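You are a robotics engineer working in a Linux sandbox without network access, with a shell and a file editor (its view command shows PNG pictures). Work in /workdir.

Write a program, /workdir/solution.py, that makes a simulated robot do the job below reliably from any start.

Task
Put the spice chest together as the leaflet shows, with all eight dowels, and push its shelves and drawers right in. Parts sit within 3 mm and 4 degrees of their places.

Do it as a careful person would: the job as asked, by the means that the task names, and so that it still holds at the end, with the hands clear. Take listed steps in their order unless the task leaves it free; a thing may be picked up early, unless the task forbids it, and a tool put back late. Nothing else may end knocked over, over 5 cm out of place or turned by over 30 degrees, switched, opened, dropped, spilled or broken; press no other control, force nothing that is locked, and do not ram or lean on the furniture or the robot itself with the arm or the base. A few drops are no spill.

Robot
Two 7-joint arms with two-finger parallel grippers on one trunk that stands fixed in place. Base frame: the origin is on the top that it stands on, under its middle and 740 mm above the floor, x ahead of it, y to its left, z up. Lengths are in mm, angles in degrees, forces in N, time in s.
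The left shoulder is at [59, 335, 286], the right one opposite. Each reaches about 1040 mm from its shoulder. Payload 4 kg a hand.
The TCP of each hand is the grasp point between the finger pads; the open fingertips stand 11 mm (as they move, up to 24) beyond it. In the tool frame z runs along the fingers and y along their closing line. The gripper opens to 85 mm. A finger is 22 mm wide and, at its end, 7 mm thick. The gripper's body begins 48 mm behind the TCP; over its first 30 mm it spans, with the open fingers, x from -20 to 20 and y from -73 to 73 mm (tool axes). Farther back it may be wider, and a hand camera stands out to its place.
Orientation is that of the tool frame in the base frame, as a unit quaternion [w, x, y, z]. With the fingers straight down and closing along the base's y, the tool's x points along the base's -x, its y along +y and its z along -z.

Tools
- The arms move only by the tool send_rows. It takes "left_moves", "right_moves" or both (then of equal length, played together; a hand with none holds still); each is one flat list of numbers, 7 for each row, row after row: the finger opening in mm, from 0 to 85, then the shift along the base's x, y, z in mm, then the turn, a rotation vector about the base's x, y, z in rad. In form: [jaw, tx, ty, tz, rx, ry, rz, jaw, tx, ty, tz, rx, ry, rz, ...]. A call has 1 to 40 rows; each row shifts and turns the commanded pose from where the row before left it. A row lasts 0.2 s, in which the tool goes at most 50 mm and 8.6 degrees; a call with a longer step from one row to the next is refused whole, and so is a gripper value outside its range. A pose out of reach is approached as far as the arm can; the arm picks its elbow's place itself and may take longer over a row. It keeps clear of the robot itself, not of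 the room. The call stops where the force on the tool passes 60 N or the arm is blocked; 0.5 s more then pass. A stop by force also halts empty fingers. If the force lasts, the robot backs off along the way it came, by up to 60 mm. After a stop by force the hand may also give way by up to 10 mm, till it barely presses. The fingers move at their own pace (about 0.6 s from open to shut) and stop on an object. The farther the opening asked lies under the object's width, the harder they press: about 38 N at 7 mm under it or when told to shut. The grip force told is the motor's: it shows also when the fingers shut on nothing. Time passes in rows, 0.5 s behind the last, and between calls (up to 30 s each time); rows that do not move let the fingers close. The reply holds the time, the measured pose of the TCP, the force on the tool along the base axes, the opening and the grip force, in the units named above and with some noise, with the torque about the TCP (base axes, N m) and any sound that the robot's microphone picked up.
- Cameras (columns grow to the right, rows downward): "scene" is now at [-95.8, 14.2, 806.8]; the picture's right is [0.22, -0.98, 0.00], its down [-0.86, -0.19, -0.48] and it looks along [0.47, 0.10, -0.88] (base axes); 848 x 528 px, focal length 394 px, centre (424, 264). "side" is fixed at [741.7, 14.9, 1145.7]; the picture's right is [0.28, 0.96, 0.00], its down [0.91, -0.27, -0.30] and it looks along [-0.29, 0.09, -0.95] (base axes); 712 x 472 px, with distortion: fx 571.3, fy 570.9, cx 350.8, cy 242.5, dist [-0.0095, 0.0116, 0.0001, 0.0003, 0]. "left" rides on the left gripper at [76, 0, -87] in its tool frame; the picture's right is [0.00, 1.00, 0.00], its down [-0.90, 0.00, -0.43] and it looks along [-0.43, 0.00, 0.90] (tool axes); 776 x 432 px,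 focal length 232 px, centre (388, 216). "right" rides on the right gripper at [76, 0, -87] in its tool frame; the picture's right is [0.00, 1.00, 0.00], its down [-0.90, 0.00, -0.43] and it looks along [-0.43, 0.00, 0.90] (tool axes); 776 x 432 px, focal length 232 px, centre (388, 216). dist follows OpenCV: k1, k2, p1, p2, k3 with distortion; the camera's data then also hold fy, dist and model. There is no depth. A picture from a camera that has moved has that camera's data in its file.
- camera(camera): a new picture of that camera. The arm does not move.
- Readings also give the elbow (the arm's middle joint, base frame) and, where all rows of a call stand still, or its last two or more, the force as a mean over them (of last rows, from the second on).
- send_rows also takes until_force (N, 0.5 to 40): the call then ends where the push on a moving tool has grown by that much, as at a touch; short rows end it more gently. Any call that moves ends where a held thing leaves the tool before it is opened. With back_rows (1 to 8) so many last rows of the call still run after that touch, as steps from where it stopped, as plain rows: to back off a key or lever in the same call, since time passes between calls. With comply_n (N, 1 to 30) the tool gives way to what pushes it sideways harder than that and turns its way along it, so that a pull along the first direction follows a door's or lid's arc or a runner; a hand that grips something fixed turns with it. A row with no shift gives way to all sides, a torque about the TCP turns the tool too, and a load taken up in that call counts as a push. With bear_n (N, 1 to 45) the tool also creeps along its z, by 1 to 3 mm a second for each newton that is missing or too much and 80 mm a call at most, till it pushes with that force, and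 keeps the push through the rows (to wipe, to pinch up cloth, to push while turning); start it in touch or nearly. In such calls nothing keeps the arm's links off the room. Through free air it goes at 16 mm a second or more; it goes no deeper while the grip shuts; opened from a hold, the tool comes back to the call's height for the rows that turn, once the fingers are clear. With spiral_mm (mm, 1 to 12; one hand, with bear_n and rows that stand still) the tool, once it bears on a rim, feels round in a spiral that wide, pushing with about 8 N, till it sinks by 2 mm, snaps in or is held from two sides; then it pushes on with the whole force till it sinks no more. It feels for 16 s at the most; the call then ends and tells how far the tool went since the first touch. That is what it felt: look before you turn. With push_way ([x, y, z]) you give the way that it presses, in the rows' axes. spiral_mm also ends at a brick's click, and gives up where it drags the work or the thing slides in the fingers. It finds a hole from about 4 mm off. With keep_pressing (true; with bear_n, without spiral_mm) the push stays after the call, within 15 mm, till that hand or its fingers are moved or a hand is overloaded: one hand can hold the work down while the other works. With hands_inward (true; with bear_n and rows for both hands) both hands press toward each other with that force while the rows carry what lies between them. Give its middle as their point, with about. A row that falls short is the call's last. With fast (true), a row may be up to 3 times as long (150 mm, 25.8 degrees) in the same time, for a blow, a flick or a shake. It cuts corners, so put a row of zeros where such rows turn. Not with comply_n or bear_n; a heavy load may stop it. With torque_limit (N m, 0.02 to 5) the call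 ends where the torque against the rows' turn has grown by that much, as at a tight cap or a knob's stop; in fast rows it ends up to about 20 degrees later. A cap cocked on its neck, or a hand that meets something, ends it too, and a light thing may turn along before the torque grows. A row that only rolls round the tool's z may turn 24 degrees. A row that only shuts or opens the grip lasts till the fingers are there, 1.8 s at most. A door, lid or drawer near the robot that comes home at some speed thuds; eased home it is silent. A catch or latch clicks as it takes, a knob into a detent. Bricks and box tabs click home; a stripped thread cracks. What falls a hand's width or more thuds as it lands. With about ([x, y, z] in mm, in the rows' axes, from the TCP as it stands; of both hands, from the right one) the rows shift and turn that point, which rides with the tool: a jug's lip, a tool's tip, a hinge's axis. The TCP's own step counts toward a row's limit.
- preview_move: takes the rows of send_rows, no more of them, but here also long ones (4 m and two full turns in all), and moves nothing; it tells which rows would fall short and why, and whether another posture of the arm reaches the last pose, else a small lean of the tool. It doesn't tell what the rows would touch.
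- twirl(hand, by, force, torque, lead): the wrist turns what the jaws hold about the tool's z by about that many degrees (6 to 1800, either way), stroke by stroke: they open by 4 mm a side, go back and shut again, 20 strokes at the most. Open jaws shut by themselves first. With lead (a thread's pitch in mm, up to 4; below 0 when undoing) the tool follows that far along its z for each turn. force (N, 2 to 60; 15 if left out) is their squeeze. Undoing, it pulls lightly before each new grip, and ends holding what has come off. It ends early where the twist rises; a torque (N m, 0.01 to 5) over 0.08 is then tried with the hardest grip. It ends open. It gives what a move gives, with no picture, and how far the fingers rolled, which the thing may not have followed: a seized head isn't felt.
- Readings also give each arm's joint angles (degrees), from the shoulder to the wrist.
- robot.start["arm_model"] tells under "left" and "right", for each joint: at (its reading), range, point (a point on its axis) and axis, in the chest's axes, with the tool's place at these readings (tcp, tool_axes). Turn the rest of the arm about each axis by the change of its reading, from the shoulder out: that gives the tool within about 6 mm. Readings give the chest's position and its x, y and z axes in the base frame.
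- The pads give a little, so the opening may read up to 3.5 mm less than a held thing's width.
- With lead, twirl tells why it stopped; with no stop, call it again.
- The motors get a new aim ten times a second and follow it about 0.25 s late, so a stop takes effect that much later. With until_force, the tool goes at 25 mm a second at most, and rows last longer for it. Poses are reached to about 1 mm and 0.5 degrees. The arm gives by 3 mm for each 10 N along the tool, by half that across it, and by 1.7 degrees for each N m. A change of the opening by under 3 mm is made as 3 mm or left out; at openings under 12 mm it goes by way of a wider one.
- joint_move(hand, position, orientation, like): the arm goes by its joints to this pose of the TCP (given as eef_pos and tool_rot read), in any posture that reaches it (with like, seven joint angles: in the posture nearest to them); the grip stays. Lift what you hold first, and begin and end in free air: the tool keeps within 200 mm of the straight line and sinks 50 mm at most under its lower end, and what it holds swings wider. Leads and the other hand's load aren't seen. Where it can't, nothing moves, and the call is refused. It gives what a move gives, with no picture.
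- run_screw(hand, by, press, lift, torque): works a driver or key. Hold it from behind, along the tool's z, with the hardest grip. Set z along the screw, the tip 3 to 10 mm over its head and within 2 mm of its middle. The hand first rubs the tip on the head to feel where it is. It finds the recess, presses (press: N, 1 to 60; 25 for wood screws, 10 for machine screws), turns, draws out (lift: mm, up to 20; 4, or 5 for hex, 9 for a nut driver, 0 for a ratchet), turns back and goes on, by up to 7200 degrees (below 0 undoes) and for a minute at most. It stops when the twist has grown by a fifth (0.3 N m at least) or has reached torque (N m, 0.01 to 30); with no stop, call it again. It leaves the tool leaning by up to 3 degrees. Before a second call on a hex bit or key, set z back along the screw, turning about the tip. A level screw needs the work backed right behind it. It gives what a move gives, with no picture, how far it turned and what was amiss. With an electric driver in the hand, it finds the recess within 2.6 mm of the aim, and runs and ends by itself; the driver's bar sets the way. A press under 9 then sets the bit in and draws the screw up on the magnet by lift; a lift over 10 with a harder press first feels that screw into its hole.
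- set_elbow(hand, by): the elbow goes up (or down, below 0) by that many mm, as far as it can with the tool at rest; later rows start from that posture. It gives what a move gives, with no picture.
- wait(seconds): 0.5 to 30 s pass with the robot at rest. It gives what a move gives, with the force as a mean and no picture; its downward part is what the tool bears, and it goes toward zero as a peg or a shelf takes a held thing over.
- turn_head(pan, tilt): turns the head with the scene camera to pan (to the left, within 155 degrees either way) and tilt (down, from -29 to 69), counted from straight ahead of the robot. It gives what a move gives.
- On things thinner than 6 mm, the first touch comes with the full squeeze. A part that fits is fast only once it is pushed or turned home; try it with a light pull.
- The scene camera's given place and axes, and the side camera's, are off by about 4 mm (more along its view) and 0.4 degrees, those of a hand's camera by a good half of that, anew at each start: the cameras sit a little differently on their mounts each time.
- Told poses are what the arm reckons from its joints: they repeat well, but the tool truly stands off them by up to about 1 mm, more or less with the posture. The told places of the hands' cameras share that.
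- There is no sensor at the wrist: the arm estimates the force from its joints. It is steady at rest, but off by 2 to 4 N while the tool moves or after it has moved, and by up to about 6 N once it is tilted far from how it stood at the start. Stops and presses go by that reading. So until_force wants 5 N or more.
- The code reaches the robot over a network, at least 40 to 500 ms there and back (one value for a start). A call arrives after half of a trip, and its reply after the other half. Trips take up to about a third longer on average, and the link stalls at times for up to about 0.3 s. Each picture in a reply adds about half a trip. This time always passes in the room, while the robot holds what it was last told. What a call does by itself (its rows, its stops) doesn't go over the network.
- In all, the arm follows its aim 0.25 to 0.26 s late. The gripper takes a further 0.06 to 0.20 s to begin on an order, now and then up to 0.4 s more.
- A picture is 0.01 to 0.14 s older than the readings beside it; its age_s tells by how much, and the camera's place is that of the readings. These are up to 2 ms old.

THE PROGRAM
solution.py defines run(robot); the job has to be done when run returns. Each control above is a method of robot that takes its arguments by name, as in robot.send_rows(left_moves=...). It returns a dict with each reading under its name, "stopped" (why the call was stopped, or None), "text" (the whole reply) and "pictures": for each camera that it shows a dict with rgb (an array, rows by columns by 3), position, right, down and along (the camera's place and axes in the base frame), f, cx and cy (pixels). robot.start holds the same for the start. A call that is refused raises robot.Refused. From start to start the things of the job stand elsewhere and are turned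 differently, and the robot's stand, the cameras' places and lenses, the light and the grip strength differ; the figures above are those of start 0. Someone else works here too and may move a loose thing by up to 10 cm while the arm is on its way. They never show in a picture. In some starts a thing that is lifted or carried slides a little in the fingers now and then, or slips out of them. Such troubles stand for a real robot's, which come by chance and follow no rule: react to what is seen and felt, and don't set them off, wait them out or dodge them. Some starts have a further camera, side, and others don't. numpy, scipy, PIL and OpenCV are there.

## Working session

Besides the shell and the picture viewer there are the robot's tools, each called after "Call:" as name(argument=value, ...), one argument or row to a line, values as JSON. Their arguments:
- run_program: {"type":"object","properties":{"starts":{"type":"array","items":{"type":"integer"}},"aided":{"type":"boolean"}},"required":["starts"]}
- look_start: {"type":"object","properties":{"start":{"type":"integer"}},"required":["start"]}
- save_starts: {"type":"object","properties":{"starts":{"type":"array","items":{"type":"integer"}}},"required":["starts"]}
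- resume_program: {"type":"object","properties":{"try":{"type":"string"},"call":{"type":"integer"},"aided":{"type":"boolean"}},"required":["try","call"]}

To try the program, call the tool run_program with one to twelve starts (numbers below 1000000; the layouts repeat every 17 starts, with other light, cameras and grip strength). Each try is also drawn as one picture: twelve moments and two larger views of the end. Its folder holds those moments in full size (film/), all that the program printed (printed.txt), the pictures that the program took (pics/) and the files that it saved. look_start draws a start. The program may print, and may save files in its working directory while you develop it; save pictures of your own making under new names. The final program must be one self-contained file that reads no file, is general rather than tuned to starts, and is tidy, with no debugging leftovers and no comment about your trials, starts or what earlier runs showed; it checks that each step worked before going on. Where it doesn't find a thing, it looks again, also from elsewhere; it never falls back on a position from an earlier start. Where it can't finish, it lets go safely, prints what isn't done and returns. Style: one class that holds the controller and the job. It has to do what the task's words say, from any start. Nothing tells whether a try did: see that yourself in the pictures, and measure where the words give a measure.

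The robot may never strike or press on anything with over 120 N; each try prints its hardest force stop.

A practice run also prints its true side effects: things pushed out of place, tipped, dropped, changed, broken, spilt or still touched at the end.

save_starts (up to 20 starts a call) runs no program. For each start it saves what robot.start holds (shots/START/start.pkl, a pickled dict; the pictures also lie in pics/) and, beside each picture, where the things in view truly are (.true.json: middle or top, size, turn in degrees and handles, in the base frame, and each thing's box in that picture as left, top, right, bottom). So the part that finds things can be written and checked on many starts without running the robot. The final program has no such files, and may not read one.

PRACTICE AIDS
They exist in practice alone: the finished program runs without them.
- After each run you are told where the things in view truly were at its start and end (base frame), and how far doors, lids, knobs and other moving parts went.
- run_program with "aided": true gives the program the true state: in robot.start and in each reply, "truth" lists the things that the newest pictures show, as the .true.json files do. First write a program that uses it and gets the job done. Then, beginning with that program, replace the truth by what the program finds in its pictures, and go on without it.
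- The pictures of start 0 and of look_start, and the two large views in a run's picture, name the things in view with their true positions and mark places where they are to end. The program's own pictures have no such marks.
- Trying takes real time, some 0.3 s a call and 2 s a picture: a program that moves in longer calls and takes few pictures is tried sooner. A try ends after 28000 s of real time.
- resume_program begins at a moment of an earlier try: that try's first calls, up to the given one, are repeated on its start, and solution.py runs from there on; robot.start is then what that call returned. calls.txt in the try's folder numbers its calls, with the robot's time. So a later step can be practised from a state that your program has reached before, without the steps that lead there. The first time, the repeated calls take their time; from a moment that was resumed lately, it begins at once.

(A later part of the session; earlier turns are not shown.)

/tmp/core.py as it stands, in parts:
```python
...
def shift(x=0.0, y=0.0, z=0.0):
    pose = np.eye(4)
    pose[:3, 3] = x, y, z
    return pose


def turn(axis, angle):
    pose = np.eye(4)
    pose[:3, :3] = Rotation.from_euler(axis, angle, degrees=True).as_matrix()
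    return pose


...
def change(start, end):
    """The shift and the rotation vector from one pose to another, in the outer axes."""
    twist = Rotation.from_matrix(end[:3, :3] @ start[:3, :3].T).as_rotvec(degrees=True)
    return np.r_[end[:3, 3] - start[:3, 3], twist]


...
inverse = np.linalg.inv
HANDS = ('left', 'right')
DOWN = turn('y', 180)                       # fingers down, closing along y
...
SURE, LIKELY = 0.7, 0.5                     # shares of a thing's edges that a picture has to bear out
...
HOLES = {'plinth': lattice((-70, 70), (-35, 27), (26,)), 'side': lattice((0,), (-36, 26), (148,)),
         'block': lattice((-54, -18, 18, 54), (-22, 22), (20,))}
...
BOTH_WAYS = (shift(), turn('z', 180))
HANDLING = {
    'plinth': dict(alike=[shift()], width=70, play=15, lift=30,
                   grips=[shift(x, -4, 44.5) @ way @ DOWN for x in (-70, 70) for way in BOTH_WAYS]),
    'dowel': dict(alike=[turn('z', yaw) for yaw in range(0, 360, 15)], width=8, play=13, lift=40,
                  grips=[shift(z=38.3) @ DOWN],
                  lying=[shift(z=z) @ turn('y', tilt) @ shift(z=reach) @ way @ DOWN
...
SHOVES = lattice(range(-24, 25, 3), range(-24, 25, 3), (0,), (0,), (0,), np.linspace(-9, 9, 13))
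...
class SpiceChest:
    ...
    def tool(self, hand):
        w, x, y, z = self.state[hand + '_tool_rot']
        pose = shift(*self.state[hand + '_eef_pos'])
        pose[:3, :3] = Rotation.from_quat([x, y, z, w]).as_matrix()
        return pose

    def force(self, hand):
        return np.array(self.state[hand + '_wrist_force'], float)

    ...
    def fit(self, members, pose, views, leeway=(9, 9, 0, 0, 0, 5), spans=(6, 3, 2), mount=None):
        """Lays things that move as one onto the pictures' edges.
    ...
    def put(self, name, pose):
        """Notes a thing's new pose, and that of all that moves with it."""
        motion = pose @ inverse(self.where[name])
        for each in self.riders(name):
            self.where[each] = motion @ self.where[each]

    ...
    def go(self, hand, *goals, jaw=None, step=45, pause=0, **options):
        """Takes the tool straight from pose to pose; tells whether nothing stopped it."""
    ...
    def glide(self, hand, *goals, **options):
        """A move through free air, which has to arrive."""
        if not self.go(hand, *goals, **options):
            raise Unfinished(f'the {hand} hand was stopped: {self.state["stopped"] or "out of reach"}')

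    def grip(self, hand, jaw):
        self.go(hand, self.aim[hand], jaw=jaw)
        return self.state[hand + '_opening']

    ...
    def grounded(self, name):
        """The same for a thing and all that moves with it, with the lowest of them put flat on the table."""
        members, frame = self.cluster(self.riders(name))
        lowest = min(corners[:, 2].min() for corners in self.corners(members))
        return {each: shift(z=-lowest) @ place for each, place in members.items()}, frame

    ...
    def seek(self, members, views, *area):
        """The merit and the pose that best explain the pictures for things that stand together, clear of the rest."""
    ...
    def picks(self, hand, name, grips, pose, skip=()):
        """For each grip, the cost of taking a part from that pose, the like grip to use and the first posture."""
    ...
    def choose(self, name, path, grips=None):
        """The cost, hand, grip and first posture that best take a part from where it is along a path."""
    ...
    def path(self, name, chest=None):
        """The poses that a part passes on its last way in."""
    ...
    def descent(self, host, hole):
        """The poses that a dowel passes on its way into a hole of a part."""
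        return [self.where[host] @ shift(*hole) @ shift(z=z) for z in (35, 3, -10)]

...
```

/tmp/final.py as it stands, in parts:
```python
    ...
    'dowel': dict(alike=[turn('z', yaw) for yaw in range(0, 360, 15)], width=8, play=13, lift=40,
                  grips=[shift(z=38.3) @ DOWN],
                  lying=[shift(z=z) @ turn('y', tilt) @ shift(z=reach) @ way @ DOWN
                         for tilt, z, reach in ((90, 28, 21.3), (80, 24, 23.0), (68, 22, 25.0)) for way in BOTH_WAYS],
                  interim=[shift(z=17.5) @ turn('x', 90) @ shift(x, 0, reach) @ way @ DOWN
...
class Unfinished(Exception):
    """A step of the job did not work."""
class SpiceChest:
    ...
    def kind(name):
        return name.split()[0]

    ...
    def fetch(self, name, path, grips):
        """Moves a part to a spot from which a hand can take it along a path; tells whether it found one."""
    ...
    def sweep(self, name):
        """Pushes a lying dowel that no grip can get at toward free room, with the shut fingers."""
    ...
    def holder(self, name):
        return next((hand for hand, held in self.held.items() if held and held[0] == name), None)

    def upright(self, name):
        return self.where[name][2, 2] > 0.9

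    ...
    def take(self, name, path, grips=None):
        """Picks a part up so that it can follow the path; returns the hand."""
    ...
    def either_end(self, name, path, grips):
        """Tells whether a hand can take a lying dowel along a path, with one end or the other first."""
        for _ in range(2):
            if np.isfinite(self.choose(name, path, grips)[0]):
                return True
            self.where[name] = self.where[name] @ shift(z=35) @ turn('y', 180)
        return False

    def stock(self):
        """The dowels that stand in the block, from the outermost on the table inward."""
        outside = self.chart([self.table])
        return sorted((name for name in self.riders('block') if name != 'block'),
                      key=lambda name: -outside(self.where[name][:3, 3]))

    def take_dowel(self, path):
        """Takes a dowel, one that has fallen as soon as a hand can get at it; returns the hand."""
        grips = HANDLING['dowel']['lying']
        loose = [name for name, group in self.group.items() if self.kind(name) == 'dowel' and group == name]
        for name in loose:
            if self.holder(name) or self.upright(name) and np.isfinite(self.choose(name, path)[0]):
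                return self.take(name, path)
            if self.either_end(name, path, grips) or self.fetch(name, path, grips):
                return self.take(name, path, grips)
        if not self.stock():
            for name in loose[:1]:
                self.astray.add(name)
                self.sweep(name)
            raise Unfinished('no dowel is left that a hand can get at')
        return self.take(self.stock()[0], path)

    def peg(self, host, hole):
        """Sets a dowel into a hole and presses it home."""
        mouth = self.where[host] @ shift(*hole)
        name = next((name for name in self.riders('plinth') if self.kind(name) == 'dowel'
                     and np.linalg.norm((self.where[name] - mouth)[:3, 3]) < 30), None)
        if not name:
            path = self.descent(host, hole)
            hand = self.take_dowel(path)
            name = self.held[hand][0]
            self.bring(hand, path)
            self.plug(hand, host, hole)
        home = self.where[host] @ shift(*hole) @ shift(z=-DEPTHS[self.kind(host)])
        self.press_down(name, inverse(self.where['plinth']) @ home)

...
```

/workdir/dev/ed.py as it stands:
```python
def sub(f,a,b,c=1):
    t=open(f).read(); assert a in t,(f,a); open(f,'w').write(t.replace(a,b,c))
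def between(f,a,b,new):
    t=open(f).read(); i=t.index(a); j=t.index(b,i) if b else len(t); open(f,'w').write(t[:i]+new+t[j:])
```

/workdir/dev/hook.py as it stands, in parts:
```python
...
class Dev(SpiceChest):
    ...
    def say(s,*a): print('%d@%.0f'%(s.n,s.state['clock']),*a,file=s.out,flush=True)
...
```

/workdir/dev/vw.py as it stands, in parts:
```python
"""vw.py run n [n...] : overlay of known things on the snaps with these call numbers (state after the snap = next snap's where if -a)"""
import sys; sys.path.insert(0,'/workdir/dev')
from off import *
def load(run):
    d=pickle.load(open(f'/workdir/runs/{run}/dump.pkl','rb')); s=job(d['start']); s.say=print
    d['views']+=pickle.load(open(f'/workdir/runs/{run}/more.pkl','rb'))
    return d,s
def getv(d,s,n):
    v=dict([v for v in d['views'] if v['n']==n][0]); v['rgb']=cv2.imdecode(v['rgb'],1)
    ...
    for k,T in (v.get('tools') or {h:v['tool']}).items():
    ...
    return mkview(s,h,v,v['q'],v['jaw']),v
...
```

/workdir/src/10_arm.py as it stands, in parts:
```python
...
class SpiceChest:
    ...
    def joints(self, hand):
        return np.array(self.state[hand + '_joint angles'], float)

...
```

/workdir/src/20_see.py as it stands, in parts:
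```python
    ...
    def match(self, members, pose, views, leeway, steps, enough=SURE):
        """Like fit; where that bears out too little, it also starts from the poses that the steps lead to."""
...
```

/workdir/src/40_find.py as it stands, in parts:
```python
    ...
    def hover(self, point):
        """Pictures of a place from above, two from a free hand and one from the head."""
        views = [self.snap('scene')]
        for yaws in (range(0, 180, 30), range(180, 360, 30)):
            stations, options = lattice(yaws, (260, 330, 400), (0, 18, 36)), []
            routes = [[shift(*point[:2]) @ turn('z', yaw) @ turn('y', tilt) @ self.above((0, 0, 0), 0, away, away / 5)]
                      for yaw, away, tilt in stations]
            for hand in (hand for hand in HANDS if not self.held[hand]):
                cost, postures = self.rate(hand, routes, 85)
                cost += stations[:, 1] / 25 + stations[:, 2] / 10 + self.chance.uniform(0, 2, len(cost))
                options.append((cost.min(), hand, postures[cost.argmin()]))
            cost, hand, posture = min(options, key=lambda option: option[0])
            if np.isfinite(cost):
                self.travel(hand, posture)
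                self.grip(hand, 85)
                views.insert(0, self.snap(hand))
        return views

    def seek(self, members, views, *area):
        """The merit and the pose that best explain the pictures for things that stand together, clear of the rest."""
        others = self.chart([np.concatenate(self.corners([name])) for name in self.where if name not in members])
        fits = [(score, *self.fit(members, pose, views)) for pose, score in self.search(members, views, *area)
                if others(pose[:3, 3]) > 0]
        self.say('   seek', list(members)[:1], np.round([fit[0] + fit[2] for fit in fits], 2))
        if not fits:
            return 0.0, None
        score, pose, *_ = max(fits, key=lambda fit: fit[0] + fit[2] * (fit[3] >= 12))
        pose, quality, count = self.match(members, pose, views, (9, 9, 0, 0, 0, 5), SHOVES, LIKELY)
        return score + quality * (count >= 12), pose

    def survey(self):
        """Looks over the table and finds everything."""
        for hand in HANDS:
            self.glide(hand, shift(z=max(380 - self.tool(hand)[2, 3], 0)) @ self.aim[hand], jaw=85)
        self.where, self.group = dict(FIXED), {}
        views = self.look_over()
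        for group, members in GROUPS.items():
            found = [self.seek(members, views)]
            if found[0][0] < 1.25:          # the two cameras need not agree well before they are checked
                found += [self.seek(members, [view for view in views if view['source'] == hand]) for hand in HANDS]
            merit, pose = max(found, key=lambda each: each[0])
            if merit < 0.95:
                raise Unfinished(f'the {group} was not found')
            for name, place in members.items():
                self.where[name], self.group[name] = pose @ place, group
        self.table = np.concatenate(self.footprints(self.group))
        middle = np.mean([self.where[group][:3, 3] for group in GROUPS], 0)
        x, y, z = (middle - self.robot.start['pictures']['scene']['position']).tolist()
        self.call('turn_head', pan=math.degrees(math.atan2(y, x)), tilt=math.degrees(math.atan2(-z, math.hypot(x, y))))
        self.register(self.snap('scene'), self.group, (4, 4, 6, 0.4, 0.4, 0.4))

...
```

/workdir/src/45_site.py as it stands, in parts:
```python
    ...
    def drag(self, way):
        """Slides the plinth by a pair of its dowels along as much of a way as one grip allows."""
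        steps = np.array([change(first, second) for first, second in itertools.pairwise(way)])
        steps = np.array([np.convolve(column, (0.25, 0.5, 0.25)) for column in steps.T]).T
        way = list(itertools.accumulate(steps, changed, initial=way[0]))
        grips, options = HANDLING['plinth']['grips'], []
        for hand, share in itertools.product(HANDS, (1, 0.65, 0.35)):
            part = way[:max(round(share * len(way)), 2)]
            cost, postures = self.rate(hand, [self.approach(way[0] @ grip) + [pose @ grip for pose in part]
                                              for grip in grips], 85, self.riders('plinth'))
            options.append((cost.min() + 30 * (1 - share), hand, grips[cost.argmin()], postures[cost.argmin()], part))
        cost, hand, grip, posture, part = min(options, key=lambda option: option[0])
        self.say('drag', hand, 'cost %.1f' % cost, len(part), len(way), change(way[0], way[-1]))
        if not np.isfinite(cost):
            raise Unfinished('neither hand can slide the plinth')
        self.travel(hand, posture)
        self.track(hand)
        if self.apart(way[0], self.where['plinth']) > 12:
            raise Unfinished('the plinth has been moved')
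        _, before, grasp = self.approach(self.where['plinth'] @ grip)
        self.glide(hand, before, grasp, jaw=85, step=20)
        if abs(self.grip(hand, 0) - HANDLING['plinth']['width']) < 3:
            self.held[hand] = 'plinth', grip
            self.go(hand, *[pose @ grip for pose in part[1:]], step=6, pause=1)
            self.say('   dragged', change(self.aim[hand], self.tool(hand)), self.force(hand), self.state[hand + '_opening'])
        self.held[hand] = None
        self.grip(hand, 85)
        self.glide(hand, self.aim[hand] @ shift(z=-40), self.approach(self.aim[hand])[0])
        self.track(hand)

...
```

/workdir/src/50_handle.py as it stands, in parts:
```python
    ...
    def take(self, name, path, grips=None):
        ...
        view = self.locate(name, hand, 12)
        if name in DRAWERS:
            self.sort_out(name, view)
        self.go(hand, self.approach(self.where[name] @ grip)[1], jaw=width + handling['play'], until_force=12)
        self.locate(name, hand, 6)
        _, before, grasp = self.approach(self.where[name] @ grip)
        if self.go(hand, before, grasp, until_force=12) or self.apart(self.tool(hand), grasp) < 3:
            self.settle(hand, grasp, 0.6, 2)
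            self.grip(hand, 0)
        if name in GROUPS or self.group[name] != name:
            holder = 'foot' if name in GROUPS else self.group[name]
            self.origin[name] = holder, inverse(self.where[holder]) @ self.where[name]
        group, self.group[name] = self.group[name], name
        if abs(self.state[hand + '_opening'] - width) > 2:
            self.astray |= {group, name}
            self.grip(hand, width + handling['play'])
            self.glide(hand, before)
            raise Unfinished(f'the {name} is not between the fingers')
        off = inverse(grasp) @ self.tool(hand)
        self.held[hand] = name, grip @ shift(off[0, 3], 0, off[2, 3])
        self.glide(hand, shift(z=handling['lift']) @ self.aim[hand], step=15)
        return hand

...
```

```bash
cd /workdir && cat dev/ed.py && cat > /tmp/a.py <<'E'
import sys; sys.path.insert(0,'/workdir/dev')
from vw import *
np.set_printoptions(precision=1,suppress=True,linewidth=200)
d,s=load('044_start104')
s.__dict__.update(pickle.loads(d['marks']['mishap 212']))
for ns in ((223,),(226,228,230,232,235,237,239,241,243),(244,),(252,248,244),(255,),(262,),(263,)):
    Vs=[getv(d,s,n)[0] for n in ns]; v=getv(d,s,ns[-1])[1]
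    t=[t for n in ns for t in getv(d,s,n)[1]['truth'] if 'plinth' in t['name']][0]
    s.put('plinth',shift(*t['centre'][:2])@turn('z',t['yaw']))
    members,frame=s.grounded('plinth')
    print(ns,[ '%.2f %d'%s.match(members,frame@w,Vs,(9,9,0,0,0,5),SHOVES,thr)[1:] for thr in (LIKELY,0.95) for w in BOTH_WAYS])
    m,p=s.seek(members,Vs,frame[:2,3],(170,170)); print('   ',m,change(frame,p))
E
python3 /tmp/a.py | cut -c1-1500; grep -n "def match" -A32 src/20_see.py
```

```text
def sub(f,a,b,c=1):
    t=open(f).read(); assert a in t,(f,a); open(f,'w').write(t.replace(a,b,c))
def between(f,a,b,new):
    t=open(f).read(); i=t.index(a); j=t.index(b,i) if b else len(t); open(f,'w').write(t[:i]+new+t[j:])
(223,) ['0.78 187', '0.65 187', '0.78 187', '0.65 187']
   seek ['plinth'] [1.4 0.8 0.7 0.6]
    1.3369564384142345 [   3.4   -6.4    0.    -0.    -0.  -179.8]
(226, 228, 230, 232, 235, 237, 239, 241, 243) ['0.86 1296', '0.70 1287', '0.86 1296', '0.70 1287']
   seek ['plinth'] [1.5 0.7 0.5 0.6]
    1.5087213124562469 [ 0.9 -0.8  0.   0.   0.   0.1]
(244,) ['0.88 176', '0.66 153', '0.88 176', '0.66 153']
   seek ['plinth'] [1.3 0.7 0.6]
    1.324257080665451 [   3.7   -6.1    0.    -0.    -0.  -179.9]
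(252, 248, 244) ['0.85 375', '0.59 343', '0.85 375', '0.67 374']
   seek ['plinth'] [1.3 0.6 0.7 0.6]
    1.3170574152412708 [   3.8   -6.3    0.    -0.    -0.  -179.7]
(255,) ['0.83 199', '0.60 191', '0.83 199', '0.71 200']
   seek ['plinth'] [1.5 0.7 0.7 0.7]
    1.4941503477455984 [ 0.2 -0.7  0.   0.   0.   0.1]
(262,) ['0.82 195', '0.57 197', '0.82 195', '0.65 195']
   seek ['plinth'] [1.5 0.8 0.7 0.7]
    1.4560308169095943 [-0.1 -0.6  0.   0.   0.  -0.4]
(263,) ['0.91 148', '0.64 153', '0.91 148', '0.79 137']
   seek ['plinth'] [1.1 0.6]
    1.1296559537217121 [ -5.8 -10.6   0.    0.    0.  179.7]
187:    def match(self, members, pose, views, leeway, steps, enough=SURE):
188-        """Like fit; where that bears out too little, it also starts from the poses that the steps lead to."""
189-        best = first = self.fit(members, pose, views, leeway)
190-        if 0 < first[2] and first[1] < enough:
191-            for guess in self.guesses(members, pose, views, steps):
192-                other = self.fit(members, guess, views, leeway, (4, 3, 2))
193-                if other[1] > max(best[1], first[1] + 0.08) and other[2] > 0.6 * first[2]:
194-                    best = other
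195-        return best
196-
197-    def fit(self, members, pose, views, leeway=(9, 9, 0, 0, 0, 5), spans=(6, 3, 2), mount=None):
198-        """Lays things that move as one onto the pictures' edges.
199-
200-        members gives their poses in a common frame and pose the guess for that frame, which may be off by
201-        leeway along and about its own axes. With mount, the camera's seat is fitted too, within that leeway.
202-        Returns the pose, the share of its edges that the pictures bear out, and how many were in sight.
203-        """
204-        local, source = self.model(members), views[0]['source']
205-        seat = self.mount[source].copy()
206-        prior = np.r_[leeway, np.zeros(6) if mount is None else mount, 0.3]
207-        free, values = np.flatnonzero(prior), np.zeros(13)
208-
209-        def misses(values):
210-            points = carry(pose @ nudge(values), local[:, :3])
211-            seats = None if mount is None else seat + values[6:12]
212-            return np.concatenate([
213-                ((self.project(view, points[seen['index']], seats) - seen['pixels']) * seen['across']).sum(1)
214-                - values[12] * seen['sign'] for view, seen in found])
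215-
216-        for span in spans:
217-            found = self.trace(members, local, pose @ nudge(values), views, span)
218-            if not found:
219-                return pose, 0.0, 0
```

```bash
cd /workdir && cat > /tmp/e.py <<'E'
import sys; sys.path.insert(0,'dev')
from ed import *
sub('src/40_find.py',"""        pose, quality, count = self.match(members, pose, views, (9, 9, 0, 0, 0, 5), SHOVES, LIKELY)
        return score""","""        ways = BOTH_WAYS if 'plinth' in members and len(members) > 1 else [shift()]     # its dowels hide its holes
        pose, quality, count = max((self.match(members, pose @ way, views, (9, 9, 0, 0, 0, 5), SHOVES, LIKELY)
                                    for way in ways), key=lambda fit: fit[1])
        return score""")
sub('src/40_find.py',"""            self.glide(hand, shift(z=max(380""","""            self.go(hand, shift(z=max(380""")
between('src/45_site.py',"        if abs(self.grip(hand, 0) - HANDLING['plinth']","        self.grip(hand, 85)\n        self.glide(hand, self.aim[hand] @ shift(z=-40)",
"""        self.grip(hand, 0)
        for stretch in (part[k:k + 2] for k in range(1, len(part), 2)):
            if (abs(self.state[hand + '_opening'] - HANDLING['plinth']['width']) > 3.5
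                    or not self.go(hand, *[pose @ grip for pose in stretch], step=6)):
                self.say('   drag LOST', self.state[hand + '_opening'])
                break
            self.put('plinth', stretch[-1])
        self.say('   dragged', change(self.aim[hand], self.tool(hand)), self.force(hand), self.state[hand + '_opening'])
""")
E
python3 /tmp/e.py; cat src/50_handle.py; grep -n "MISHAP\|sites\|take\|drag\|clear\|fetch" runs/044_start101/log.txt | cut -c1-150 | head -50
```

```text
    # ------------------------------------------------------------------ taking and holding

    @staticmethod
    def approach(grasp):
        return [grasp @ shift(-40, 0, -65), grasp @ shift(z=-38), grasp]

    def width(self, name, grip):
        """The width that the fingers close on; a dowel may also be taken by its ends."""
        return 35 if self.kind(name) == 'dowel' and abs(grip[2, 1]) > 0.9 else HANDLING[self.kind(name)]['width']

    def picks(self, hand, name, grips, pose, skip=()):
        """For each grip, the cost of taking a part from that pose, the like grip to use and the first posture."""
        handling, best = HANDLING[self.kind(name)], []
        for width, batch in itertools.groupby(grips, lambda grip: self.width(name, grip)):
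            alike = np.array([each @ grip for grip in batch for each in handling['alike']])
            routes = [[*self.approach(grasp), shift(z=handling['lift']) @ grasp] for grasp in pose @ alike]
            cost, postures = self.rate(hand, routes, width + handling['play'], [name, *skip])
            for rows in np.arange(len(alike)).reshape(-1, len(handling['alike'])):
                k = rows[cost[rows].argmin()]
                best.append((cost[k] + 15 * (1 - np.abs(alike[rows[0], :3, 2]).max()), alike[k], postures[k]))
        return [np.array(column) for column in zip(*best)]

    def choose(self, name, path, grips=None):
        """The cost, hand, grip and first posture that best take a part from where it is along a path."""
        handling = HANDLING[self.kind(name)]
        options = [(np.inf, None, None, None)]
        for hand in HANDS:
            for cost, grip, posture in zip(*self.picks(hand, name, grips or handling['grips'], self.where[name])):
                if cost < min(option[0] for option in options):
                    place, _ = self.rate(hand, [[pose @ alike @ grip for pose in path] for alike in handling['alike']],
                                         self.width(name, grip) + 10, [name], posture)
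                    options.append((cost + place.min(), hand, grip, posture))
        return min(options, key=lambda option: option[0])

    def holder(self, name):
        return next((hand for hand, held in self.held.items() if held and held[0] == name), None)

    def upright(self, name):
        return self.where[name][2, 2] > 0.9

    def sort_out(self, name, view):
        """Makes sure by its front's colour that a drawer is the one that it is taken for."""
        front, inside = (self.tone(view, carry(self.where[name], lattice(range(-45, 46, 9), (y,), (z,))))
                         for y, z in ((-48, 43), (10, 5)))
        seen = max(DRAWERS, key=lambda each: unit(np.array(HUES[each])) @ (front - inside)[1:])
        self.say('   hue', name, seen, front - inside, front)
        if seen != name and self.group[seen] == seen:
            self.where[name], self.where[seen] = self.where[seen], self.where[name]
            raise Unfinished(f'the {seen} was taken for the {name}')

    def locate(self, name, hand, reach):
        """Finds a part in a new picture from the hand over it; it has to lie within reach of where it was."""
        planned, views = self.where[name], [self.snap(hand)]
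        if self.group[name] != name or name in GROUPS:
            found = self.sight(name, views) >= LIKELY
            self.refine(name, views, (1, 1, 1, 0.5, 0.5, 0.5))
        elif self.upright(name):
            found = self.refine(name, views, (3, 3, 0.5, 0.3, 0.3, 0)) >= SURE
        else:
            found = self.refine(name, views, (0.3, 3, 3, 8, 0.5, 0), ROLLS, 21) >= SURE
        if not found:
            self.astray.add(self.group[name])
            raise Unfinished(f'the {name} is not where it was')
        if self.apart(planned, self.where[name]) > reach:
            raise Unfinished(f'the {name} has been moved')
        return views[0]

    def take(self, name, path, grips=None):
        """Picks a part up so that it can follow the path; returns the hand."""
        if self.holder(name):
            return self.holder(name)
        cost, hand, grip, posture = self.choose(name, path, grips)
        if not np.isfinite(cost):
            raise Unfinished(f'neither hand can take the {name} to its place')
        handling, width = HANDLING[self.kind(name)], self.width(name, grip)
        self.say('take', name, hand, 'cost %.1f' % cost, width)
        self.travel(hand, posture)
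        view = self.locate(name, hand, 12)
        if name in DRAWERS:
            self.sort_out(name, view)
        self.go(hand, self.approach(self.where[name] @ grip)[1], jaw=width + handling['play'], until_force=12)
        self.locate(name, hand, 6)
        _, before, grasp = self.approach(self.where[name] @ grip)
        if self.go(hand, before, grasp, until_force=12) or self.apart(self.tool(hand), grasp) < 3:
            self.settle(hand, grasp, 0.6, 2)
            self.grip(hand, 0)
        if name in GROUPS or self.group[name] != name:
            holder = 'foot' if name in GROUPS else self.group[name]
            self.origin[name] = holder, inverse(self.where[holder]) @ self.where[name]
        group, self.group[name] = self.group[name], name
        if abs(self.state[hand + '_opening'] - width) > 2:
            self.astray |= {group, name}
            self.grip(hand, width + handling['play'])
            self.glide(hand, before)
            raise Unfinished(f'the {name} is not between the fingers')
        off = inverse(grasp) @ self.tool(hand)
        self.held[hand] = name, grip @ shift(off[0, 3], 0, off[2, 3])
        self.glide(hand, shift(z=handling['lift']) @ self.aim[hand], step=15)
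        return hand

    def check_grip(self, hand, views):
        """Measures how the held part sits in the fingers."""
        name = self.held[hand][0]
        pads = self.tool(hand) @ shift(z=12)
        members = {name: inverse(pads) @ self.where[name]}
        leeway = (3, 0, 3, 0, 3, 0) if self.kind(name) in PANELS else (3, 0.4, 3, 0.3, 3, 0.3)
        pose, quality, _ = self.match(members, pads, views, leeway, SLIPS, 0.9)
        if quality < 0.6:
            pose, quality, _ = self.match(members, pads, views, leeway, LONG_SLIPS)
        self.say('   grip q %.2f %d' % (quality, _), change(shift(), inverse(pads) @ pose))
        if quality >= LIKELY:
            self.where[name] = pose @ members[name]
            self.held[hand] = name, inverse(self.where[name]) @ self.tool(hand)

    def bring(self, hand, path):
        """Carries the held part to the start of a path, in whichever of its like poses suits the arm."""
        name, grip = self.held[hand]
        grips = [alike @ grip for alike in HANDLING[self.kind(name)]['alike']]
        cost, postures = self.rate(hand, [[pose @ each for pose in path] for each in grips],
                                   self.width(name, grip) + 10, self.riders(name))
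        if not np.isfinite(cost).any():
            raise Unfinished(f'the {hand} hand cannot bring the {name} to its place')
        self.held[hand] = name, grips[cost.argmin()]
        self.travel(hand, postures[cost.argmin()])

    def release(self, hand, group, back=45):
        """Lets go of the held part, which from now on moves with that group."""
        name, grip = self.held[hand]
        self.held[hand] = None
        self.group[name] = group
        self.grip(hand, self.width(name, grip) + 12)
        self.glide(hand, self.aim[hand] @ shift(z=-back), step=25)

    def put_back(self, hand):
        """Sets the held part down where it was taken from."""
        name = self.held[hand][0]
        holder, seat = self.origin[name]
        path = [shift(z=z) @ self.where[holder] @ seat for z in (HANDLING[self.kind(name)]['lift'], 0)]
        self.bring(hand, path)
        self.settle(hand, path[0] @ self.held[hand][1])
        self.go(hand, path[1] @ self.held[hand][1], step=10, until_force=10)
        self.release(hand, name if name in GROUPS else holder)
16:52@148 take dowel 0 left cost 9.6 8
29:93@209 take dowel 2 left cost 8.0 8
42:131@261 take dowel 4 left cost 8.3 8
55:166@309 take dowel 6 left cost 8.8 8
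68:199@354 sites [16. 15. 24. 19. 18. 23. 18. 22. inf inf 22. inf 16.]
69:199@354 drag right cost 2.3 23 23 [  60.  -70.    0.   -0.   -0. -150.]
72:207@415    dragged [ 0.4  -0.51  0.56  0.35  0.08 -0.17] [ 0.5 -0.6  4.2] 68.9
76:212@418 take side left right cost 3.3 16
104:253@476 take side right right cost 2.1 16
132:298@540 take back left cost 8.3 6
165:333@613 take shelf 0 right cost 14.0 8
203:375@692 take shelf 1 right cost 7.2 8
245:417@768 take dowel 1 left cost 9.4 8
259:458@832 take dowel 3 left cost 7.8 8
273:496@883 take dowel 5 left cost 8.5 8
287:538@939 MISHAP neither hand can take the dowel 7 to its place
289:539@939 MISHAP neither hand can take the dowel 7 to its place
291:540@939 MISHAP neither hand can take the dowel 7 to its place
293:541@939 MISHAP neither hand can take the dowel 7 to its place
295:542@939 MISHAP neither hand can take the dowel 7 to its place
297:543@939 MISHAP neither hand can take the dowel 7 to its place
299:544@939 MISHAP neither hand can take the dowel 7 to its place
301:545@939 MISHAP neither hand can take the dowel 7 to its place
303:545@939 GAVE UP dowel 2 of the side right neither hand can take the dowel 7 to its place
```

```bash
cd /workdir && cat src/60_job.py
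```

```text
    # ------------------------------------------------------------------ fitting parts

    def lead_in(self, name, offset):
        """A sliding part's pose in the chest when its leading edge is at that offset from its opening."""
        sliding = SLIDING[self.kind(name)]
        lift = shift(z=1.2 * (self.kind(name) == 'drawer'))
        return lift @ PLACES[name] @ sliding['lead'] @ shift(z=-sliding['way']) @ offset @ inverse(sliding['lead'])

    def path(self, name, chest=None):
        """The poses that a part passes on its last way in."""
        kind = self.kind(name)
        if kind in SLIDING:
            poses = [self.lead_in(name, shift(z=depth)) for depth in (-16, 10, SLIDING[kind]['held'])]
        elif kind == 'top':
            poses = [shift(0, y, z) @ PLACES[name] for y, z in ((-115, 40), (0, 25), (0, 0))]
        else:
            poses = [shift(z=z) @ PLACES[name] for z in (45, 24, 0)]
        return [(self.where['plinth'] if chest is None else chest) @ pose for pose in poses]

    def descent(self, host, hole):
        """The poses that a dowel passes on its way into a hole of a part."""
        return [self.where[host] @ shift(*hole) @ shift(z=z) for z in (35, 3, -10)]

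    def offset(self, name):
        """How far a part is from its place, along and about the chest's axes."""
        return change(shift(), inverse(self.where['plinth'] @ PLACES[name]) @ self.where[name])

    def miss(self, name):
        """Ends a step because a part is not in the chest after all, so that it is looked for."""
        self.group[name] = name
        self.astray.add(name)
        raise Unfinished(f'the {name} is missing from its place')

    def align(self, hand, place):
        """Looks at the held part and the chest, and brings the part to a pose in the chest; returns the trim."""
        self.check_grip(hand, self.track(hand))
        return self.settle(hand, self.where['plinth'] @ place @ self.held[hand][1])

    def splay(self, views):
        """By how much the pictures show the sides' tops farther apart than they should be."""
        tops = [carry(self.match({name: shift()}, self.where[name], views, (0.5, 0.3, 0.3, 0, 3, 0.7), LEANS)[0],
                      (0, -30, 148)) for name in SIDES]
        return np.linalg.norm(tops[0] - tops[1]) - 140

    def cornered(self, name, corner, x, depth, lean, y=0.0):
        """A sliding part's pose in the chest with a leading corner (1 or -1) at x, y and depth, the other behind."""
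        half = SLIDING[self.kind(name)]['half']
        return self.lead_in(name, shift(corner * x, y, depth) @ turn('y', -corner * lean) @ shift(-corner * half))

    def first_corner(self, hand):
        """The held part's corner that is to go in first: the one by the camera, if the arm has room for that."""
        name, grip = self.held[hand]
        sliding = SLIDING[self.kind(name)]
        near = np.sign(carry(inverse(sliding['lead']) @ grip, CAMERA)[0]) or 1
        poses = [self.where['plinth'] @ self.cornered(name, corner, sliding['wall'], depth, 4) @ grip
                 for corner, depth in lattice((near, -near), (-6, 5))]
        postures = self.follow(hand, np.tile(self.joints(hand), (4, 1)), np.array(poses))[0]
        room = self.room(hand, postures, self.width(name, grip), [name]).reshape(2, 2).min(1)
        self.say('   lean room', room)
        return near if room[0] > min(room[1] - 2, 4) else -near

    def slide_in(self, hand):
        """Feeds the held part into its opening, corner by corner, and slides it on."""
        name = self.held[hand][0]
        sliding = SLIDING[self.kind(name)]
        half, wall = sliding['half'], sliding['wall']
        place = functools.partial(self.cornered, name, self.first_corner(hand))
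        for attempt, aside in enumerate((0, -1.5, 1.5, 0)):
            self.align(hand, place(wall - 2, -6, 4))
            trim = self.align(hand, place(wall - 2, -3, 4))
            waves = aside + 1.8 * np.sin(np.arange(25) * np.pi / 3)
            poses = [place(wall - 2, depth, 4, y) for depth, y in zip(np.linspace(-1.5, 4, 25), waves)]
            poses += [place(wall - 1, 4.5, 3.5, aside), place(wall + 0.5, 4.5, 3, aside)]
            poses += [place(wall + 0.5, 4.5, lean, y) for lean, y in zip(np.linspace(2.6, 0, 25), waves)]
            poses += [place(half, depth, 0, aside) for depth in (6, 8, 10, 12)]
            trim = trim @ self.where['plinth']
            self.go(hand, *[trim @ pose @ self.held[hand][1] for pose in poses])
            views = self.track(hand)
            self.check_grip(hand, views)
            wedged = name not in DRAWERS and self.splay(views) > 1.3 + attempt / 2
            mouth = self.where['plinth'] @ place(half, 0, 0) @ sliding['lead']
            depths = carry(inverse(mouth) @ self.where[name] @ sliding['lead'], [(-half, 0, 0), (half, 0, 0)])[:, 2]
            lag = (self.aim[hand] - self.tool(hand))[:3, 3] @ mouth[:3, 2]
            self.say('   corners', depths, 'lag %.1f splay %.1f' % (lag, self.splay(views)), change(mouth, self.where[name] @ sliding['lead']), self.force(hand))
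            entered = self.aim[hand]
            if depths.min() > 7 and lag < 3 and not wedged and self.go(
                    hand, shift(*mouth[:3, 2] * (sliding['held'] - depths.mean())) @ entered, step=12, until_force=15):
                self.say('   slid', change(self.aim[hand], self.tool(hand)), self.force(hand))
                return
            self.glide(hand, shift(*-20 * mouth[:3, 2]) @ entered, step=10)
        raise Unfinished(f'the {name} does not go into its opening')

    def pushes(self, name):
        """Poses of the shut fingers against a part's front, in its frame."""
        poses, aside = [], 28 * ('top' in self.fitted)          # beside the drawers' knobs
        for pitch, yaw, roll in lattice((22, 35, 48), (0, 30, -30, 55, -55), (0, 90, -90)):
            pose = turn('z', yaw) @ turn('x', -90 - pitch) @ turn('z', roll - 90)
            ends = carry(pose, lattice((-11, 11), (-7, 7), (tip(0),)))
            touch = ends[ends[:, 1] > ends[:, 1].max() - 0.5].mean(0)
            spot = (aside if yaw >= 0 else -aside, -54, 4 if name in SHELVES else 24)
            poses.append(shift(*(spot - touch)) @ pose)
        return poses

    def choose_push(self, name, out):
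        """The cost, hand, pose on the part and first posture that best push it in from so far out."""
        pushes, options = self.pushes(name), []
        home = self.where['plinth'] @ PLACES[name]
        for hand in HANDS:
            cost, postures = self.rate(hand, [[home @ shift(y=-y) @ push for y in (out + 25, out / 2, 0)]
                                              for push in pushes], 0, [name])
            cost += [4 * (1 - push[1, 2]) for push in pushes]
            options.append((cost.min(), hand, pushes[cost.argmin()], postures[cost.argmin()]))
        return min(options, key=lambda option: option[0])

    def push_home(self, name):
        """Pushes a shelf or a drawer right in with the shut fingers."""
        cost, hand, push, posture = self.choose_push(name, max(-self.offset(name)[1], 66))
        self.say('push', name, hand, 'cost %.1f' % cost, push[:3, 2], push[:3, 0])
        if not np.isfinite(cost):
            raise Unfinished(f'neither hand can push the {name} in')
        self.travel(hand, posture)
        self.grip(hand, 0)
        out, _ = self.protrusion(name, self.track(hand))
        for beyond in (2, 3, 4.5, 6):
            home = self.where['plinth'] @ PLACES[name]
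            self.go(hand, home @ shift(y=-out - 6) @ push, step=20)
            self.go(hand, *[home @ shift(y=y) @ push for y in (-8, -3, beyond)], step=8, pause=1)
            self.say('   pushed', change(self.aim[hand], self.tool(hand)), self.force(hand))
            reached, self.where[name] = self.tool(hand), home
            for back in (45, 90):
                self.glide(hand, home @ shift(y=-back) @ push)
                seen, quality = self.protrusion(name, self.track(hand))
                if quality >= 0.6:
                    break
            else:
                self.miss(name)
            felt = (push - inverse(self.where['plinth'] @ PLACES[name]) @ reached)[1, 3]
            self.say('   out seen %.1f felt %.1f' % (seen, felt))
            if felt < 1.5 and seen < SLIDING[self.kind(name)]['doubt']:
                return
            out = max(seen, felt)
        raise Unfinished(f'the {name} does not go right in')

    def protrusion(self, name, views):
        """How far the pictures show a shelf or a drawer standing out of the chest, and how well they bear it out."""
        quality = self.refine(name, views, (1, 4, 0.5, 1, 0.5, 1), RUNS)
        return -self.offset(name)[1], quality

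    def set_down(self, hand, pins):
        """Presses the held side or top down onto dowels that stand out so far."""
        name = self.held[hand][0]
        self.align(hand, shift(z=pins + 12) @ PLACES[name])
        for x, y in ((0, 0), (0, 1.5), (0, -1.5), (1.5, 0), (-1.5, 0)):
            hover = shift(x, y, pins + 4) @ PLACES[name]
            trim = self.align(hand, hover)
            start = self.where['plinth'] @ hover @ self.held[hand][1]
            self.press(hand, start, SINK, 3, pins + 8, 19, trim)
            self.check_grip(hand, self.track(hand))
            self.say('   seat', self.offset(name))
            if self.offset(name)[2] < pins - 6 and np.abs(self.offset(name)[3:]).max() < 3:
                return
            self.glide(hand, shift(z=3) @ start)
        raise Unfinished(f'the {name} does not go onto its dowels')

    def press_down(self, name, place):
        """Presses on a part with the shut fingers until it is at its place in the chest."""
        def touch(yaw):
            crown = carry(self.where['plinth'] @ place, CROWNS[self.kind(name)])
            return shift(*crown) @ turn('z', yaw) @ DOWN @ shift(z=-tip(0))

        out = (self.where[name] - self.where['plinth'] @ place)[2, 3]
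        hand = min(HANDS, key=lambda hand: np.linalg.norm((self.tool(hand) - touch(0))[:3, 3]))
        yaw = heading(self.tool(hand)) + 180
        if self.apart(self.tool(hand), shift(z=out + 25) @ touch(yaw)) > 15:
            yaws, options = np.arange(0, 360, 30), []
            for hand in HANDS:
                routes = [[shift(z=z) @ touch(yaw) for z in (out + 25, 0)] for yaw in yaws]
                cost, postures = self.rate(hand, routes, 0, [name])
                options.append((cost.min(), hand, yaws[cost.argmin()], postures[cost.argmin()]))
            cost, hand, yaw, posture = min(options, key=lambda option: option[0])
            if not np.isfinite(cost):
                raise Unfinished(f'neither hand can press on the {name}')
            self.travel(hand, posture)
            self.track(hand)
        self.grip(hand, 0)
        for limit in (38, 46, 52):
            start = shift(z=out + 5) @ touch(yaw)
            out += 5 - self.press(hand, start, SINK, 3, out + 11, limit, self.settle(hand, start, 1, 2))
            self.say('   stands out', out)
            if out < 1.2:
                break
        self.where[name] = self.where['plinth'] @ shift(z=max(out, 0)) @ place
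        self.glide(hand, shift(z=out + 25) @ touch(yaw))
        if out < -4:
            self.miss(name)
        if out > 2:
            raise Unfinished(f'the {name} does not go right down')

    def plug(self, hand, host, hole):
        """Starts the held dowel in a hole of a part of the chest, and lets go of it."""
        name = self.held[hand][0]
        for aside in (0, 2, -2):
            views = self.track(hand)
            if host != 'plinth':
                self.refine(host, views[:1], (0.3, 0.5, 0.3, 0.2, 0.5, 0.3))
            mouth = self.where[host] @ shift(*hole)
            spot = mouth[:3, 3] - 3 * SINK + aside * np.cross(SINK, self.tool(hand)[:3, 1])
            start = shift(*spot) @ turn('z', heading(self.where[name])) @ self.held[hand][1]
            trim = self.settle(hand, start)
            try:
                depth = self.press(hand, start, SINK, 4, 10, 16, trim) - 3
                if depth < 2.5:
                    depth = self.press(hand, start, SINK, depth + 4, 10, 21, trim) - 3
            except Unfinished:
                self.origin[name] = host, shift(*hole) @ shift(z=-4)       # it is looked for in this hole first
                raise
            self.say('   depth', depth)
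            if depth >= 2.5:
                self.where[name] = mouth @ shift(z=-depth)
                return self.release(hand, 'plinth', 32)
            self.glide(hand, shift(z=3) @ start)
        raise Unfinished(f'the {name} does not go into its hole')
```

```bash
cd /workdir && cat > /tmp/a.py <<'E'
import sys; sys.path.insert(0,'/workdir/dev')
from vw import *
np.set_printoptions(precision=1,suppress=True,linewidth=200)
d,s=load('044_start101')
V,v=getv(d,s,538)
s.__dict__.update(pickle.loads(d['marks']['mishap 538']))
for h in HANDS: s.state[h+'_joint angles']=v['q'][h]
name='dowel 7'
print((inverse(s.where['plinth'])@s.where[name])[:3,3], (inverse(s.where['plinth'])@s.where['block'])[:3,3], change(shift(),s.where['plinth']))
path=s.descent('side right',HOLES['side'][1])
for tilt in (0,10,-10,20,-20,30,-30):
    g=[shift(z=14+11*abs(np.sin(np.radians(tilt))))@turn('y',tilt)@shift(z=24.3)@DOWN]
    print(tilt,[s.picks(h,name,g,s.where[name])[0] for h in HANDS], s.choose(name,path,g)[:2])
E
python3 /tmp/a.py | cut -c1-1500; grep -n "def hand_balls" -A25 src/10_arm.py
```

```text
[ -79.  -106.9    9.5] [ -93.1 -163.5    1.8] [505.3  34.4  -0.8   0.3   0.1  -6.7]
0 [array([inf]), array([inf])] (inf, None)
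10 [array([8.]), array([6.3])] (np.float64(8.419910473337492), 'right')
-10 [array([5.1]), array([8.7])] (np.float64(6.062506052717661), 'left')
20 [array([7.1]), array([7.5])] (np.float64(8.145168943225006), 'left')
-20 [array([2.6]), array([4.1])] (np.float64(3.5894930440989015), 'left')
30 [array([8.5]), array([6.8])] (np.float64(8.402577916349648), 'right')
-30 [array([3.2]), array([3.8])] (np.float64(4.139902646106169), 'left')
110:    def hand_balls(jaw):
111-        """The gripper and the wrist as balls (x, y, z, radius) in the tool frame."""
112-        end, half = tip(jaw), jaw / 2
113-        finger = [(x, half + 3.5, end - z, PAD) for x in (-7, 0, 7) for z in (4, 11, 18, 25, 32)]
114-        crank = np.radians(39 - 0.54 * jaw)
115-        root, pivot = np.array([half + 7.8, end - 45]), np.array([30.6, -83.5])
116-        heel, knuckle = root + (17.9, -6.5), pivot + 31.7 * np.array([np.cos(crank), np.sin(crank)])
117-        links = [root + (1, 6), (root + heel) / 2, *np.linspace(heel, knuckle, 5), (knuckle + pivot) / 2]
118-        finger += [(x, y, z, 8) for x in (-7, 7) for y, z in links]
119-        finger += [(x, y, z, 8) for x in (-12, 12) for y, z in np.linspace(root, (13.2, -77.5), 5)[:3]]
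120-        body = [(0, -15, -66, 22), (0, 15, -66, 22), (0, 0, -110, 38), (0, 0, -135, 40)]
121-        body += [(0, 0, z, 46) for z in range(-170, -311, -35)]
122-        body += [(52, y, -165, 26) for y in (-22, 0, 22)] + [(48, 0, -112, 22), (81, 0, -99, 27)]
123-        body += [(-40, 0, z, 21) for z in (-95, -111)]
124-        return np.array(finger + [(x, -y, z, r) for x, y, z, r in finger] + body, float)
125-
126-    def balls(self, hand, postures, extra):
127-        """The arm's links, followed by balls that ride on the tool, for many postures."""
128-        poses, points, _ = self.chain(hand, postures)
129-        links = []
130-        for start, end, count, radius in ((1, 3, 9, 54), (3, 5, 8, 48)):
131-            share = np.linspace(0.3 if start == 1 else 0.1, 1, count)[:, None]
132-            centres = points[:, None, start] * (1 - share) + points[:, None, end] * share
133-            links.append(np.concatenate([centres, np.full((len(postures), count, 1), radius)], 2))
134-        riding = extra[:, :3] @ poses[:, :3, :3].transpose(0, 2, 1) + poses[:, None, :3, 3]
135-        radii = np.broadcast_to(extra[:, 3:], (len(postures), len(extra), 1))
```

```bash
cd /workdir && cat > /tmp/e.py <<'E'
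import sys; sys.path.insert(0,'dev')
from ed import *
sub('src/00_head.py',"""                  grips=[shift(z=38.3) @ DOWN],
""","""                  grips=[shift(z=38.3) @ DOWN],
                  slanted=[shift(z=16.3) @ turn('y', tilt) @ shift(z=24.3) @ DOWN for tilt in (12, -12)],
""")
between('src/70_run.py',"    def take_dowel(","    def peg(",'''    def take_dowel(self, path):
        """Takes a dowel, one that has fallen as soon as a hand can get at it; returns the hand."""
        def standing(name):
            return handling['grips'] + (handling['slanted'] if self.choose(name, path)[0] > 25 else [])

        handling = HANDLING['dowel']
        loose = [name for name, group in self.group.items() if self.kind(name) == 'dowel' and group == name]
        for name in loose:
            if self.holder(name) or self.upright(name) and np.isfinite(self.choose(name, path, standing(name))[0]):
                return self.take(name, path, standing(name))
            if self.either_end(name, path, handling['lying']) or self.fetch(name, path, handling['lying']):
                return self.take(name, path, handling['lying'])
        for name in self.stock()[:1]:
            return self.take(name, path, standing(name))
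        for name in loose[:1]:
            self.astray.add(name)
            self.sweep(name)
        raise Unfinished('no dowel is left that a hand can get at')

''')
sub('src/70_run.py',"""        for name in self.stock()[:1]:
            return self.take(name, path, standing(name))
""","""        if stock := self.stock():
            return self.take(stock[0], path, standing(stock[0]))
""")
E
python3 /tmp/e.py; cat dev/body.py dev/mk.sh; dev/mk.sh dev/body.py; python3 dev/final.py /tmp/final.py
```

```text
def body(s):
    tag=s.auto() if s.state['clock']>1 else None
    done=s.__dict__.get('done',0) if tag else 0
    s.__dict__.setdefault('fitted',set())
    try:
        for k,(name,*step) in enumerate(s.steps()):
            if k<done: continue
            s.done=k; s.persist(*step); s.done=k+1; s.mark(name)
        print('ALL DONE')
    except Unfinished as e: print('GAVE UP',name,e); s.say('GAVE UP',name,e)
    s.withdraw()
#!/bin/bash
cd /workdir; cat src/*.py dev/hook.py $1 > solution.py; python3 -m py_compile solution.py
2013 lines
```

Call:
resume_program(
  try="044_start101",
  call=538,
  aided=true,
)

```text
start 101: the program ran to its end; ended at 1409 s after 265 calls; force stops 0; side effects: none; picture: runs/045_start101/film.png
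truly, at the start (base frame, mm): chest plinth middle [445.0, 107.0, 13.0], turned 140.0 degrees; chest side middle [246.0, 17.0, 82.0], turned 25.0 degrees; chest side middle [311.0, 48.0, 82.0], turned -155.0 degrees; chest back middle [174.0, -183.0, 82.0], turned 39.0 degrees; chest shelf middle [250.0, -276.0, 62.0], turned 39.0 degrees; chest shelf middle [213.0, -231.0, 62.0], turned 39.0 degrees; fluted dowel middle [373.0, -172.0, 26.0], turned 47.0 degrees; fluted dowel middle [397.0, -145.0, 26.0], turned 47.0 degrees; fluted dowel middle [422.0, -119.0, 26.0], turned 47.0 degrees; fluted dowel middle [446.0, -93.0, 26.0], turned 47.0 degrees; fluted dowel middle [341.0, -142.0, 26.0], turned 47.0 degrees; fluted dowel middle [365.0, -116.0, 26.0], turned 47.0 degrees; fluted dowel middle [389.0, -89.0, 26.0], turned 47.0 degrees; fluted dowel middle [414.0, -63.0, 26.0], turned 47.0 degrees; chest top middle [668.0, 407.0, 27.0], turned 47.0 degrees; spice drawer middle [808.0, 329.0, 21.0], turned 127.0 degrees
truly, at the end (base frame, mm): chest plinth middle [505.0, 33.0, 13.0], turned -7.0 degrees; chest side middle [435.0, 43.0, 100.0], turned -7.0 degrees; chest side middle [575.0, 26.0, 100.0], turned 173.0 degrees; chest back middle [511.0, 86.0, 100.0], turned 173.0 degrees; chest shelf middle [504.0, 29.0, 74.0], turned -7.0 degrees; chest shelf middle [504.0, 29.0, 126.0], turned -7.0 degrees; fluted dowel middle [431.0, 7.0, 27.0], turned -52.0 degrees; fluted dowel middle [439.0, 69.0, 28.0], turned -67.0 degrees; fluted dowel middle [570.0, -10.0, 28.0], turned -51.0 degrees; fluted dowel middle [578.0, 52.0, 28.0], turned -63.0 degrees; fluted dowel middle [431.0, 8.0, 169.0], turned 83.0 degrees; fluted dowel middle [439.0, 69.0, 169.0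], turned 53.0 degrees; fluted dowel middle [570.0, -10.0, 169.0], turned 53.0 degrees; fluted dowel middle [578.0, 52.0, 169.0], turned 53.0 degrees; chest top middle [505.0, 34.0, 201.0], turned -7.0 degrees; spice drawer middle [503.0, 20.0, 47.0], turned -6.0 degrees
ALL DONE
```

```bash
cd /workdir && head -22 runs/045_start101/log.txt | cut -c1-170
```

```text
537@940 restored /workdir/runs/044_start101/log.txt dowel 1 of the side right 0.19999999999998863
538@940 take dowel 7 left cost 4.5 8
541@948    sight dowel 7 left 0.82 129 [-0.04 -0.35  0.51  0.05]
541@948    refine dowel 7 1.00 20 [-0.38 -0.29 -0.21  0.02 -0.06  0.  ]
543@952    sight dowel 7 left 0.93 166 [-0.16  0.29  0.35 -0.06]
543@952    refine dowel 7 1.00 18 [-0.21 -0.02 -0.14  0.01 -0.02  0.  ]
550@963    HELD off dowel 7 [-0.9  0.8 -0.8] yaw -29 tilt 1
551@963    sight plinth left 0.88 304 [-0.07 -0.03 -1.12 -0.23]
551@963    register scene 0.92 386 [ 0.02 -0.12  0.13  0.   -0.    0.01]
551@963    refine side right 0.91 62 [-0.    0.14  0.   -0.07 -0.02 -0.01]
558@973       5.1/3 7.3/5 8.9/7 9.9/11 12.3/11 12.3/0 side [ 0.  -0.9] [ 0. -2.]
558@973    depth 9.313893716247179
563@977    sight plinth left 0.80 292 [ 0.7  -0.27 -0.77 -0.05]
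563@977    register scene 0.91 384 [ 0.38 -0.54  0.31  0.01  0.    0.02]
580@999       5.6/0 5.8/4 5.9/8 8.7/9 11.1/11 14.7/11 17.2/11 18.5/15 18.6/19 18.7/24 18.7/27 18.7/33 18.8/37 18.2/0 side [ 0.3 -0. ] [-0.  1.]
580@999    stands out -1.1570491013270612
581@1000 MARK dowel 2 of the side right
582@1000 take top left cost 4.5 12
584@1007    sight top left 0.86 127 [-0.09  4.54 -0.56  0.03]
584@1007    refine top 0.98 128 [ 0.03  0.07  0.94  0.75 -0.1  -0.11]
586@1010    sight top left 0.88 111 [ 0.31 -0.2  -0.2   0.  ]
586@1010    refine top 0.92 110 [-0.07 -0.03 -0.1   0.05  0.19 -0.03]
```

Call:
resume_program(
  try="044_start104",
  call=205,
  aided=true,
)

```text
start 104: the program ran to its end; ended at 1401 s after 664 calls; force stops 0; side effects: none; picture: runs/046_start104/film.png
truly, at the start (base frame, mm): chest plinth middle [426.0, 67.0, 13.0], turned -129.0 degrees; chest side middle [148.0, 29.0, 82.0], turned 46.0 degrees; chest side middle [199.0, 81.0, 82.0], turned -134.0 degrees; chest back middle [99.0, -102.0, 82.0], turned 26.0 degrees; chest shelf middle [151.0, -210.0, 62.0], turned 26.0 degrees; chest shelf middle [126.0, -158.0, 62.0], turned 26.0 degrees; fluted dowel middle [428.0, -159.0, 26.0], turned 47.0 degrees; fluted dowel middle [453.0, -133.0, 26.0], turned 47.0 degrees; fluted dowel middle [477.0, -106.0, 26.0], turned 47.0 degrees; fluted dowel middle [502.0, -80.0, 26.0], turned 47.0 degrees; fluted dowel middle [396.0, -129.0, 26.0], turned 47.0 degrees; fluted dowel middle [420.0, -103.0, 26.0], turned 47.0 degrees; fluted dowel middle [445.0, -76.0, 26.0], turned 47.0 degrees; fluted dowel middle [469.0, -50.0, 26.0], turned 47.0 degrees; chest top middle [699.0, 469.0, 27.0], turned -121.0 degrees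; spice drawer middle [781.0, 291.0, 21.0], turned 123.0 degrees
truly, at the end (base frame, mm): chest plinth middle [297.0, 197.0, 13.0], turned 72.0 degrees; chest side middle [273.0, 131.0, 100.0], turned 71.0 degrees; chest side middle [317.0, 264.0, 100.0], turned -108.0 degrees; chest back middle [246.0, 214.0, 100.0], turned -108.0 degrees; chest shelf middle [301.0, 196.0, 74.0], turned -108.0 degrees; chest shelf middle [301.0, 196.0, 126.0], turned -108.0 degrees; chest top middle [296.0, 197.0, 201.0], turned 72.0 degrees; spice drawer middle [310.0, 192.0, 47.0], turned 70.0 degrees; spice drawer middle [310.0, 192.0, 99.0], turned 71.0 degrees; spice drawer middle [310.0, 192.0, 151.0], turned 70.0 degrees; spice chest leaflet middle [360.0, 519.0, 133.0], turned 63.0 degrees
ALL DONE
```

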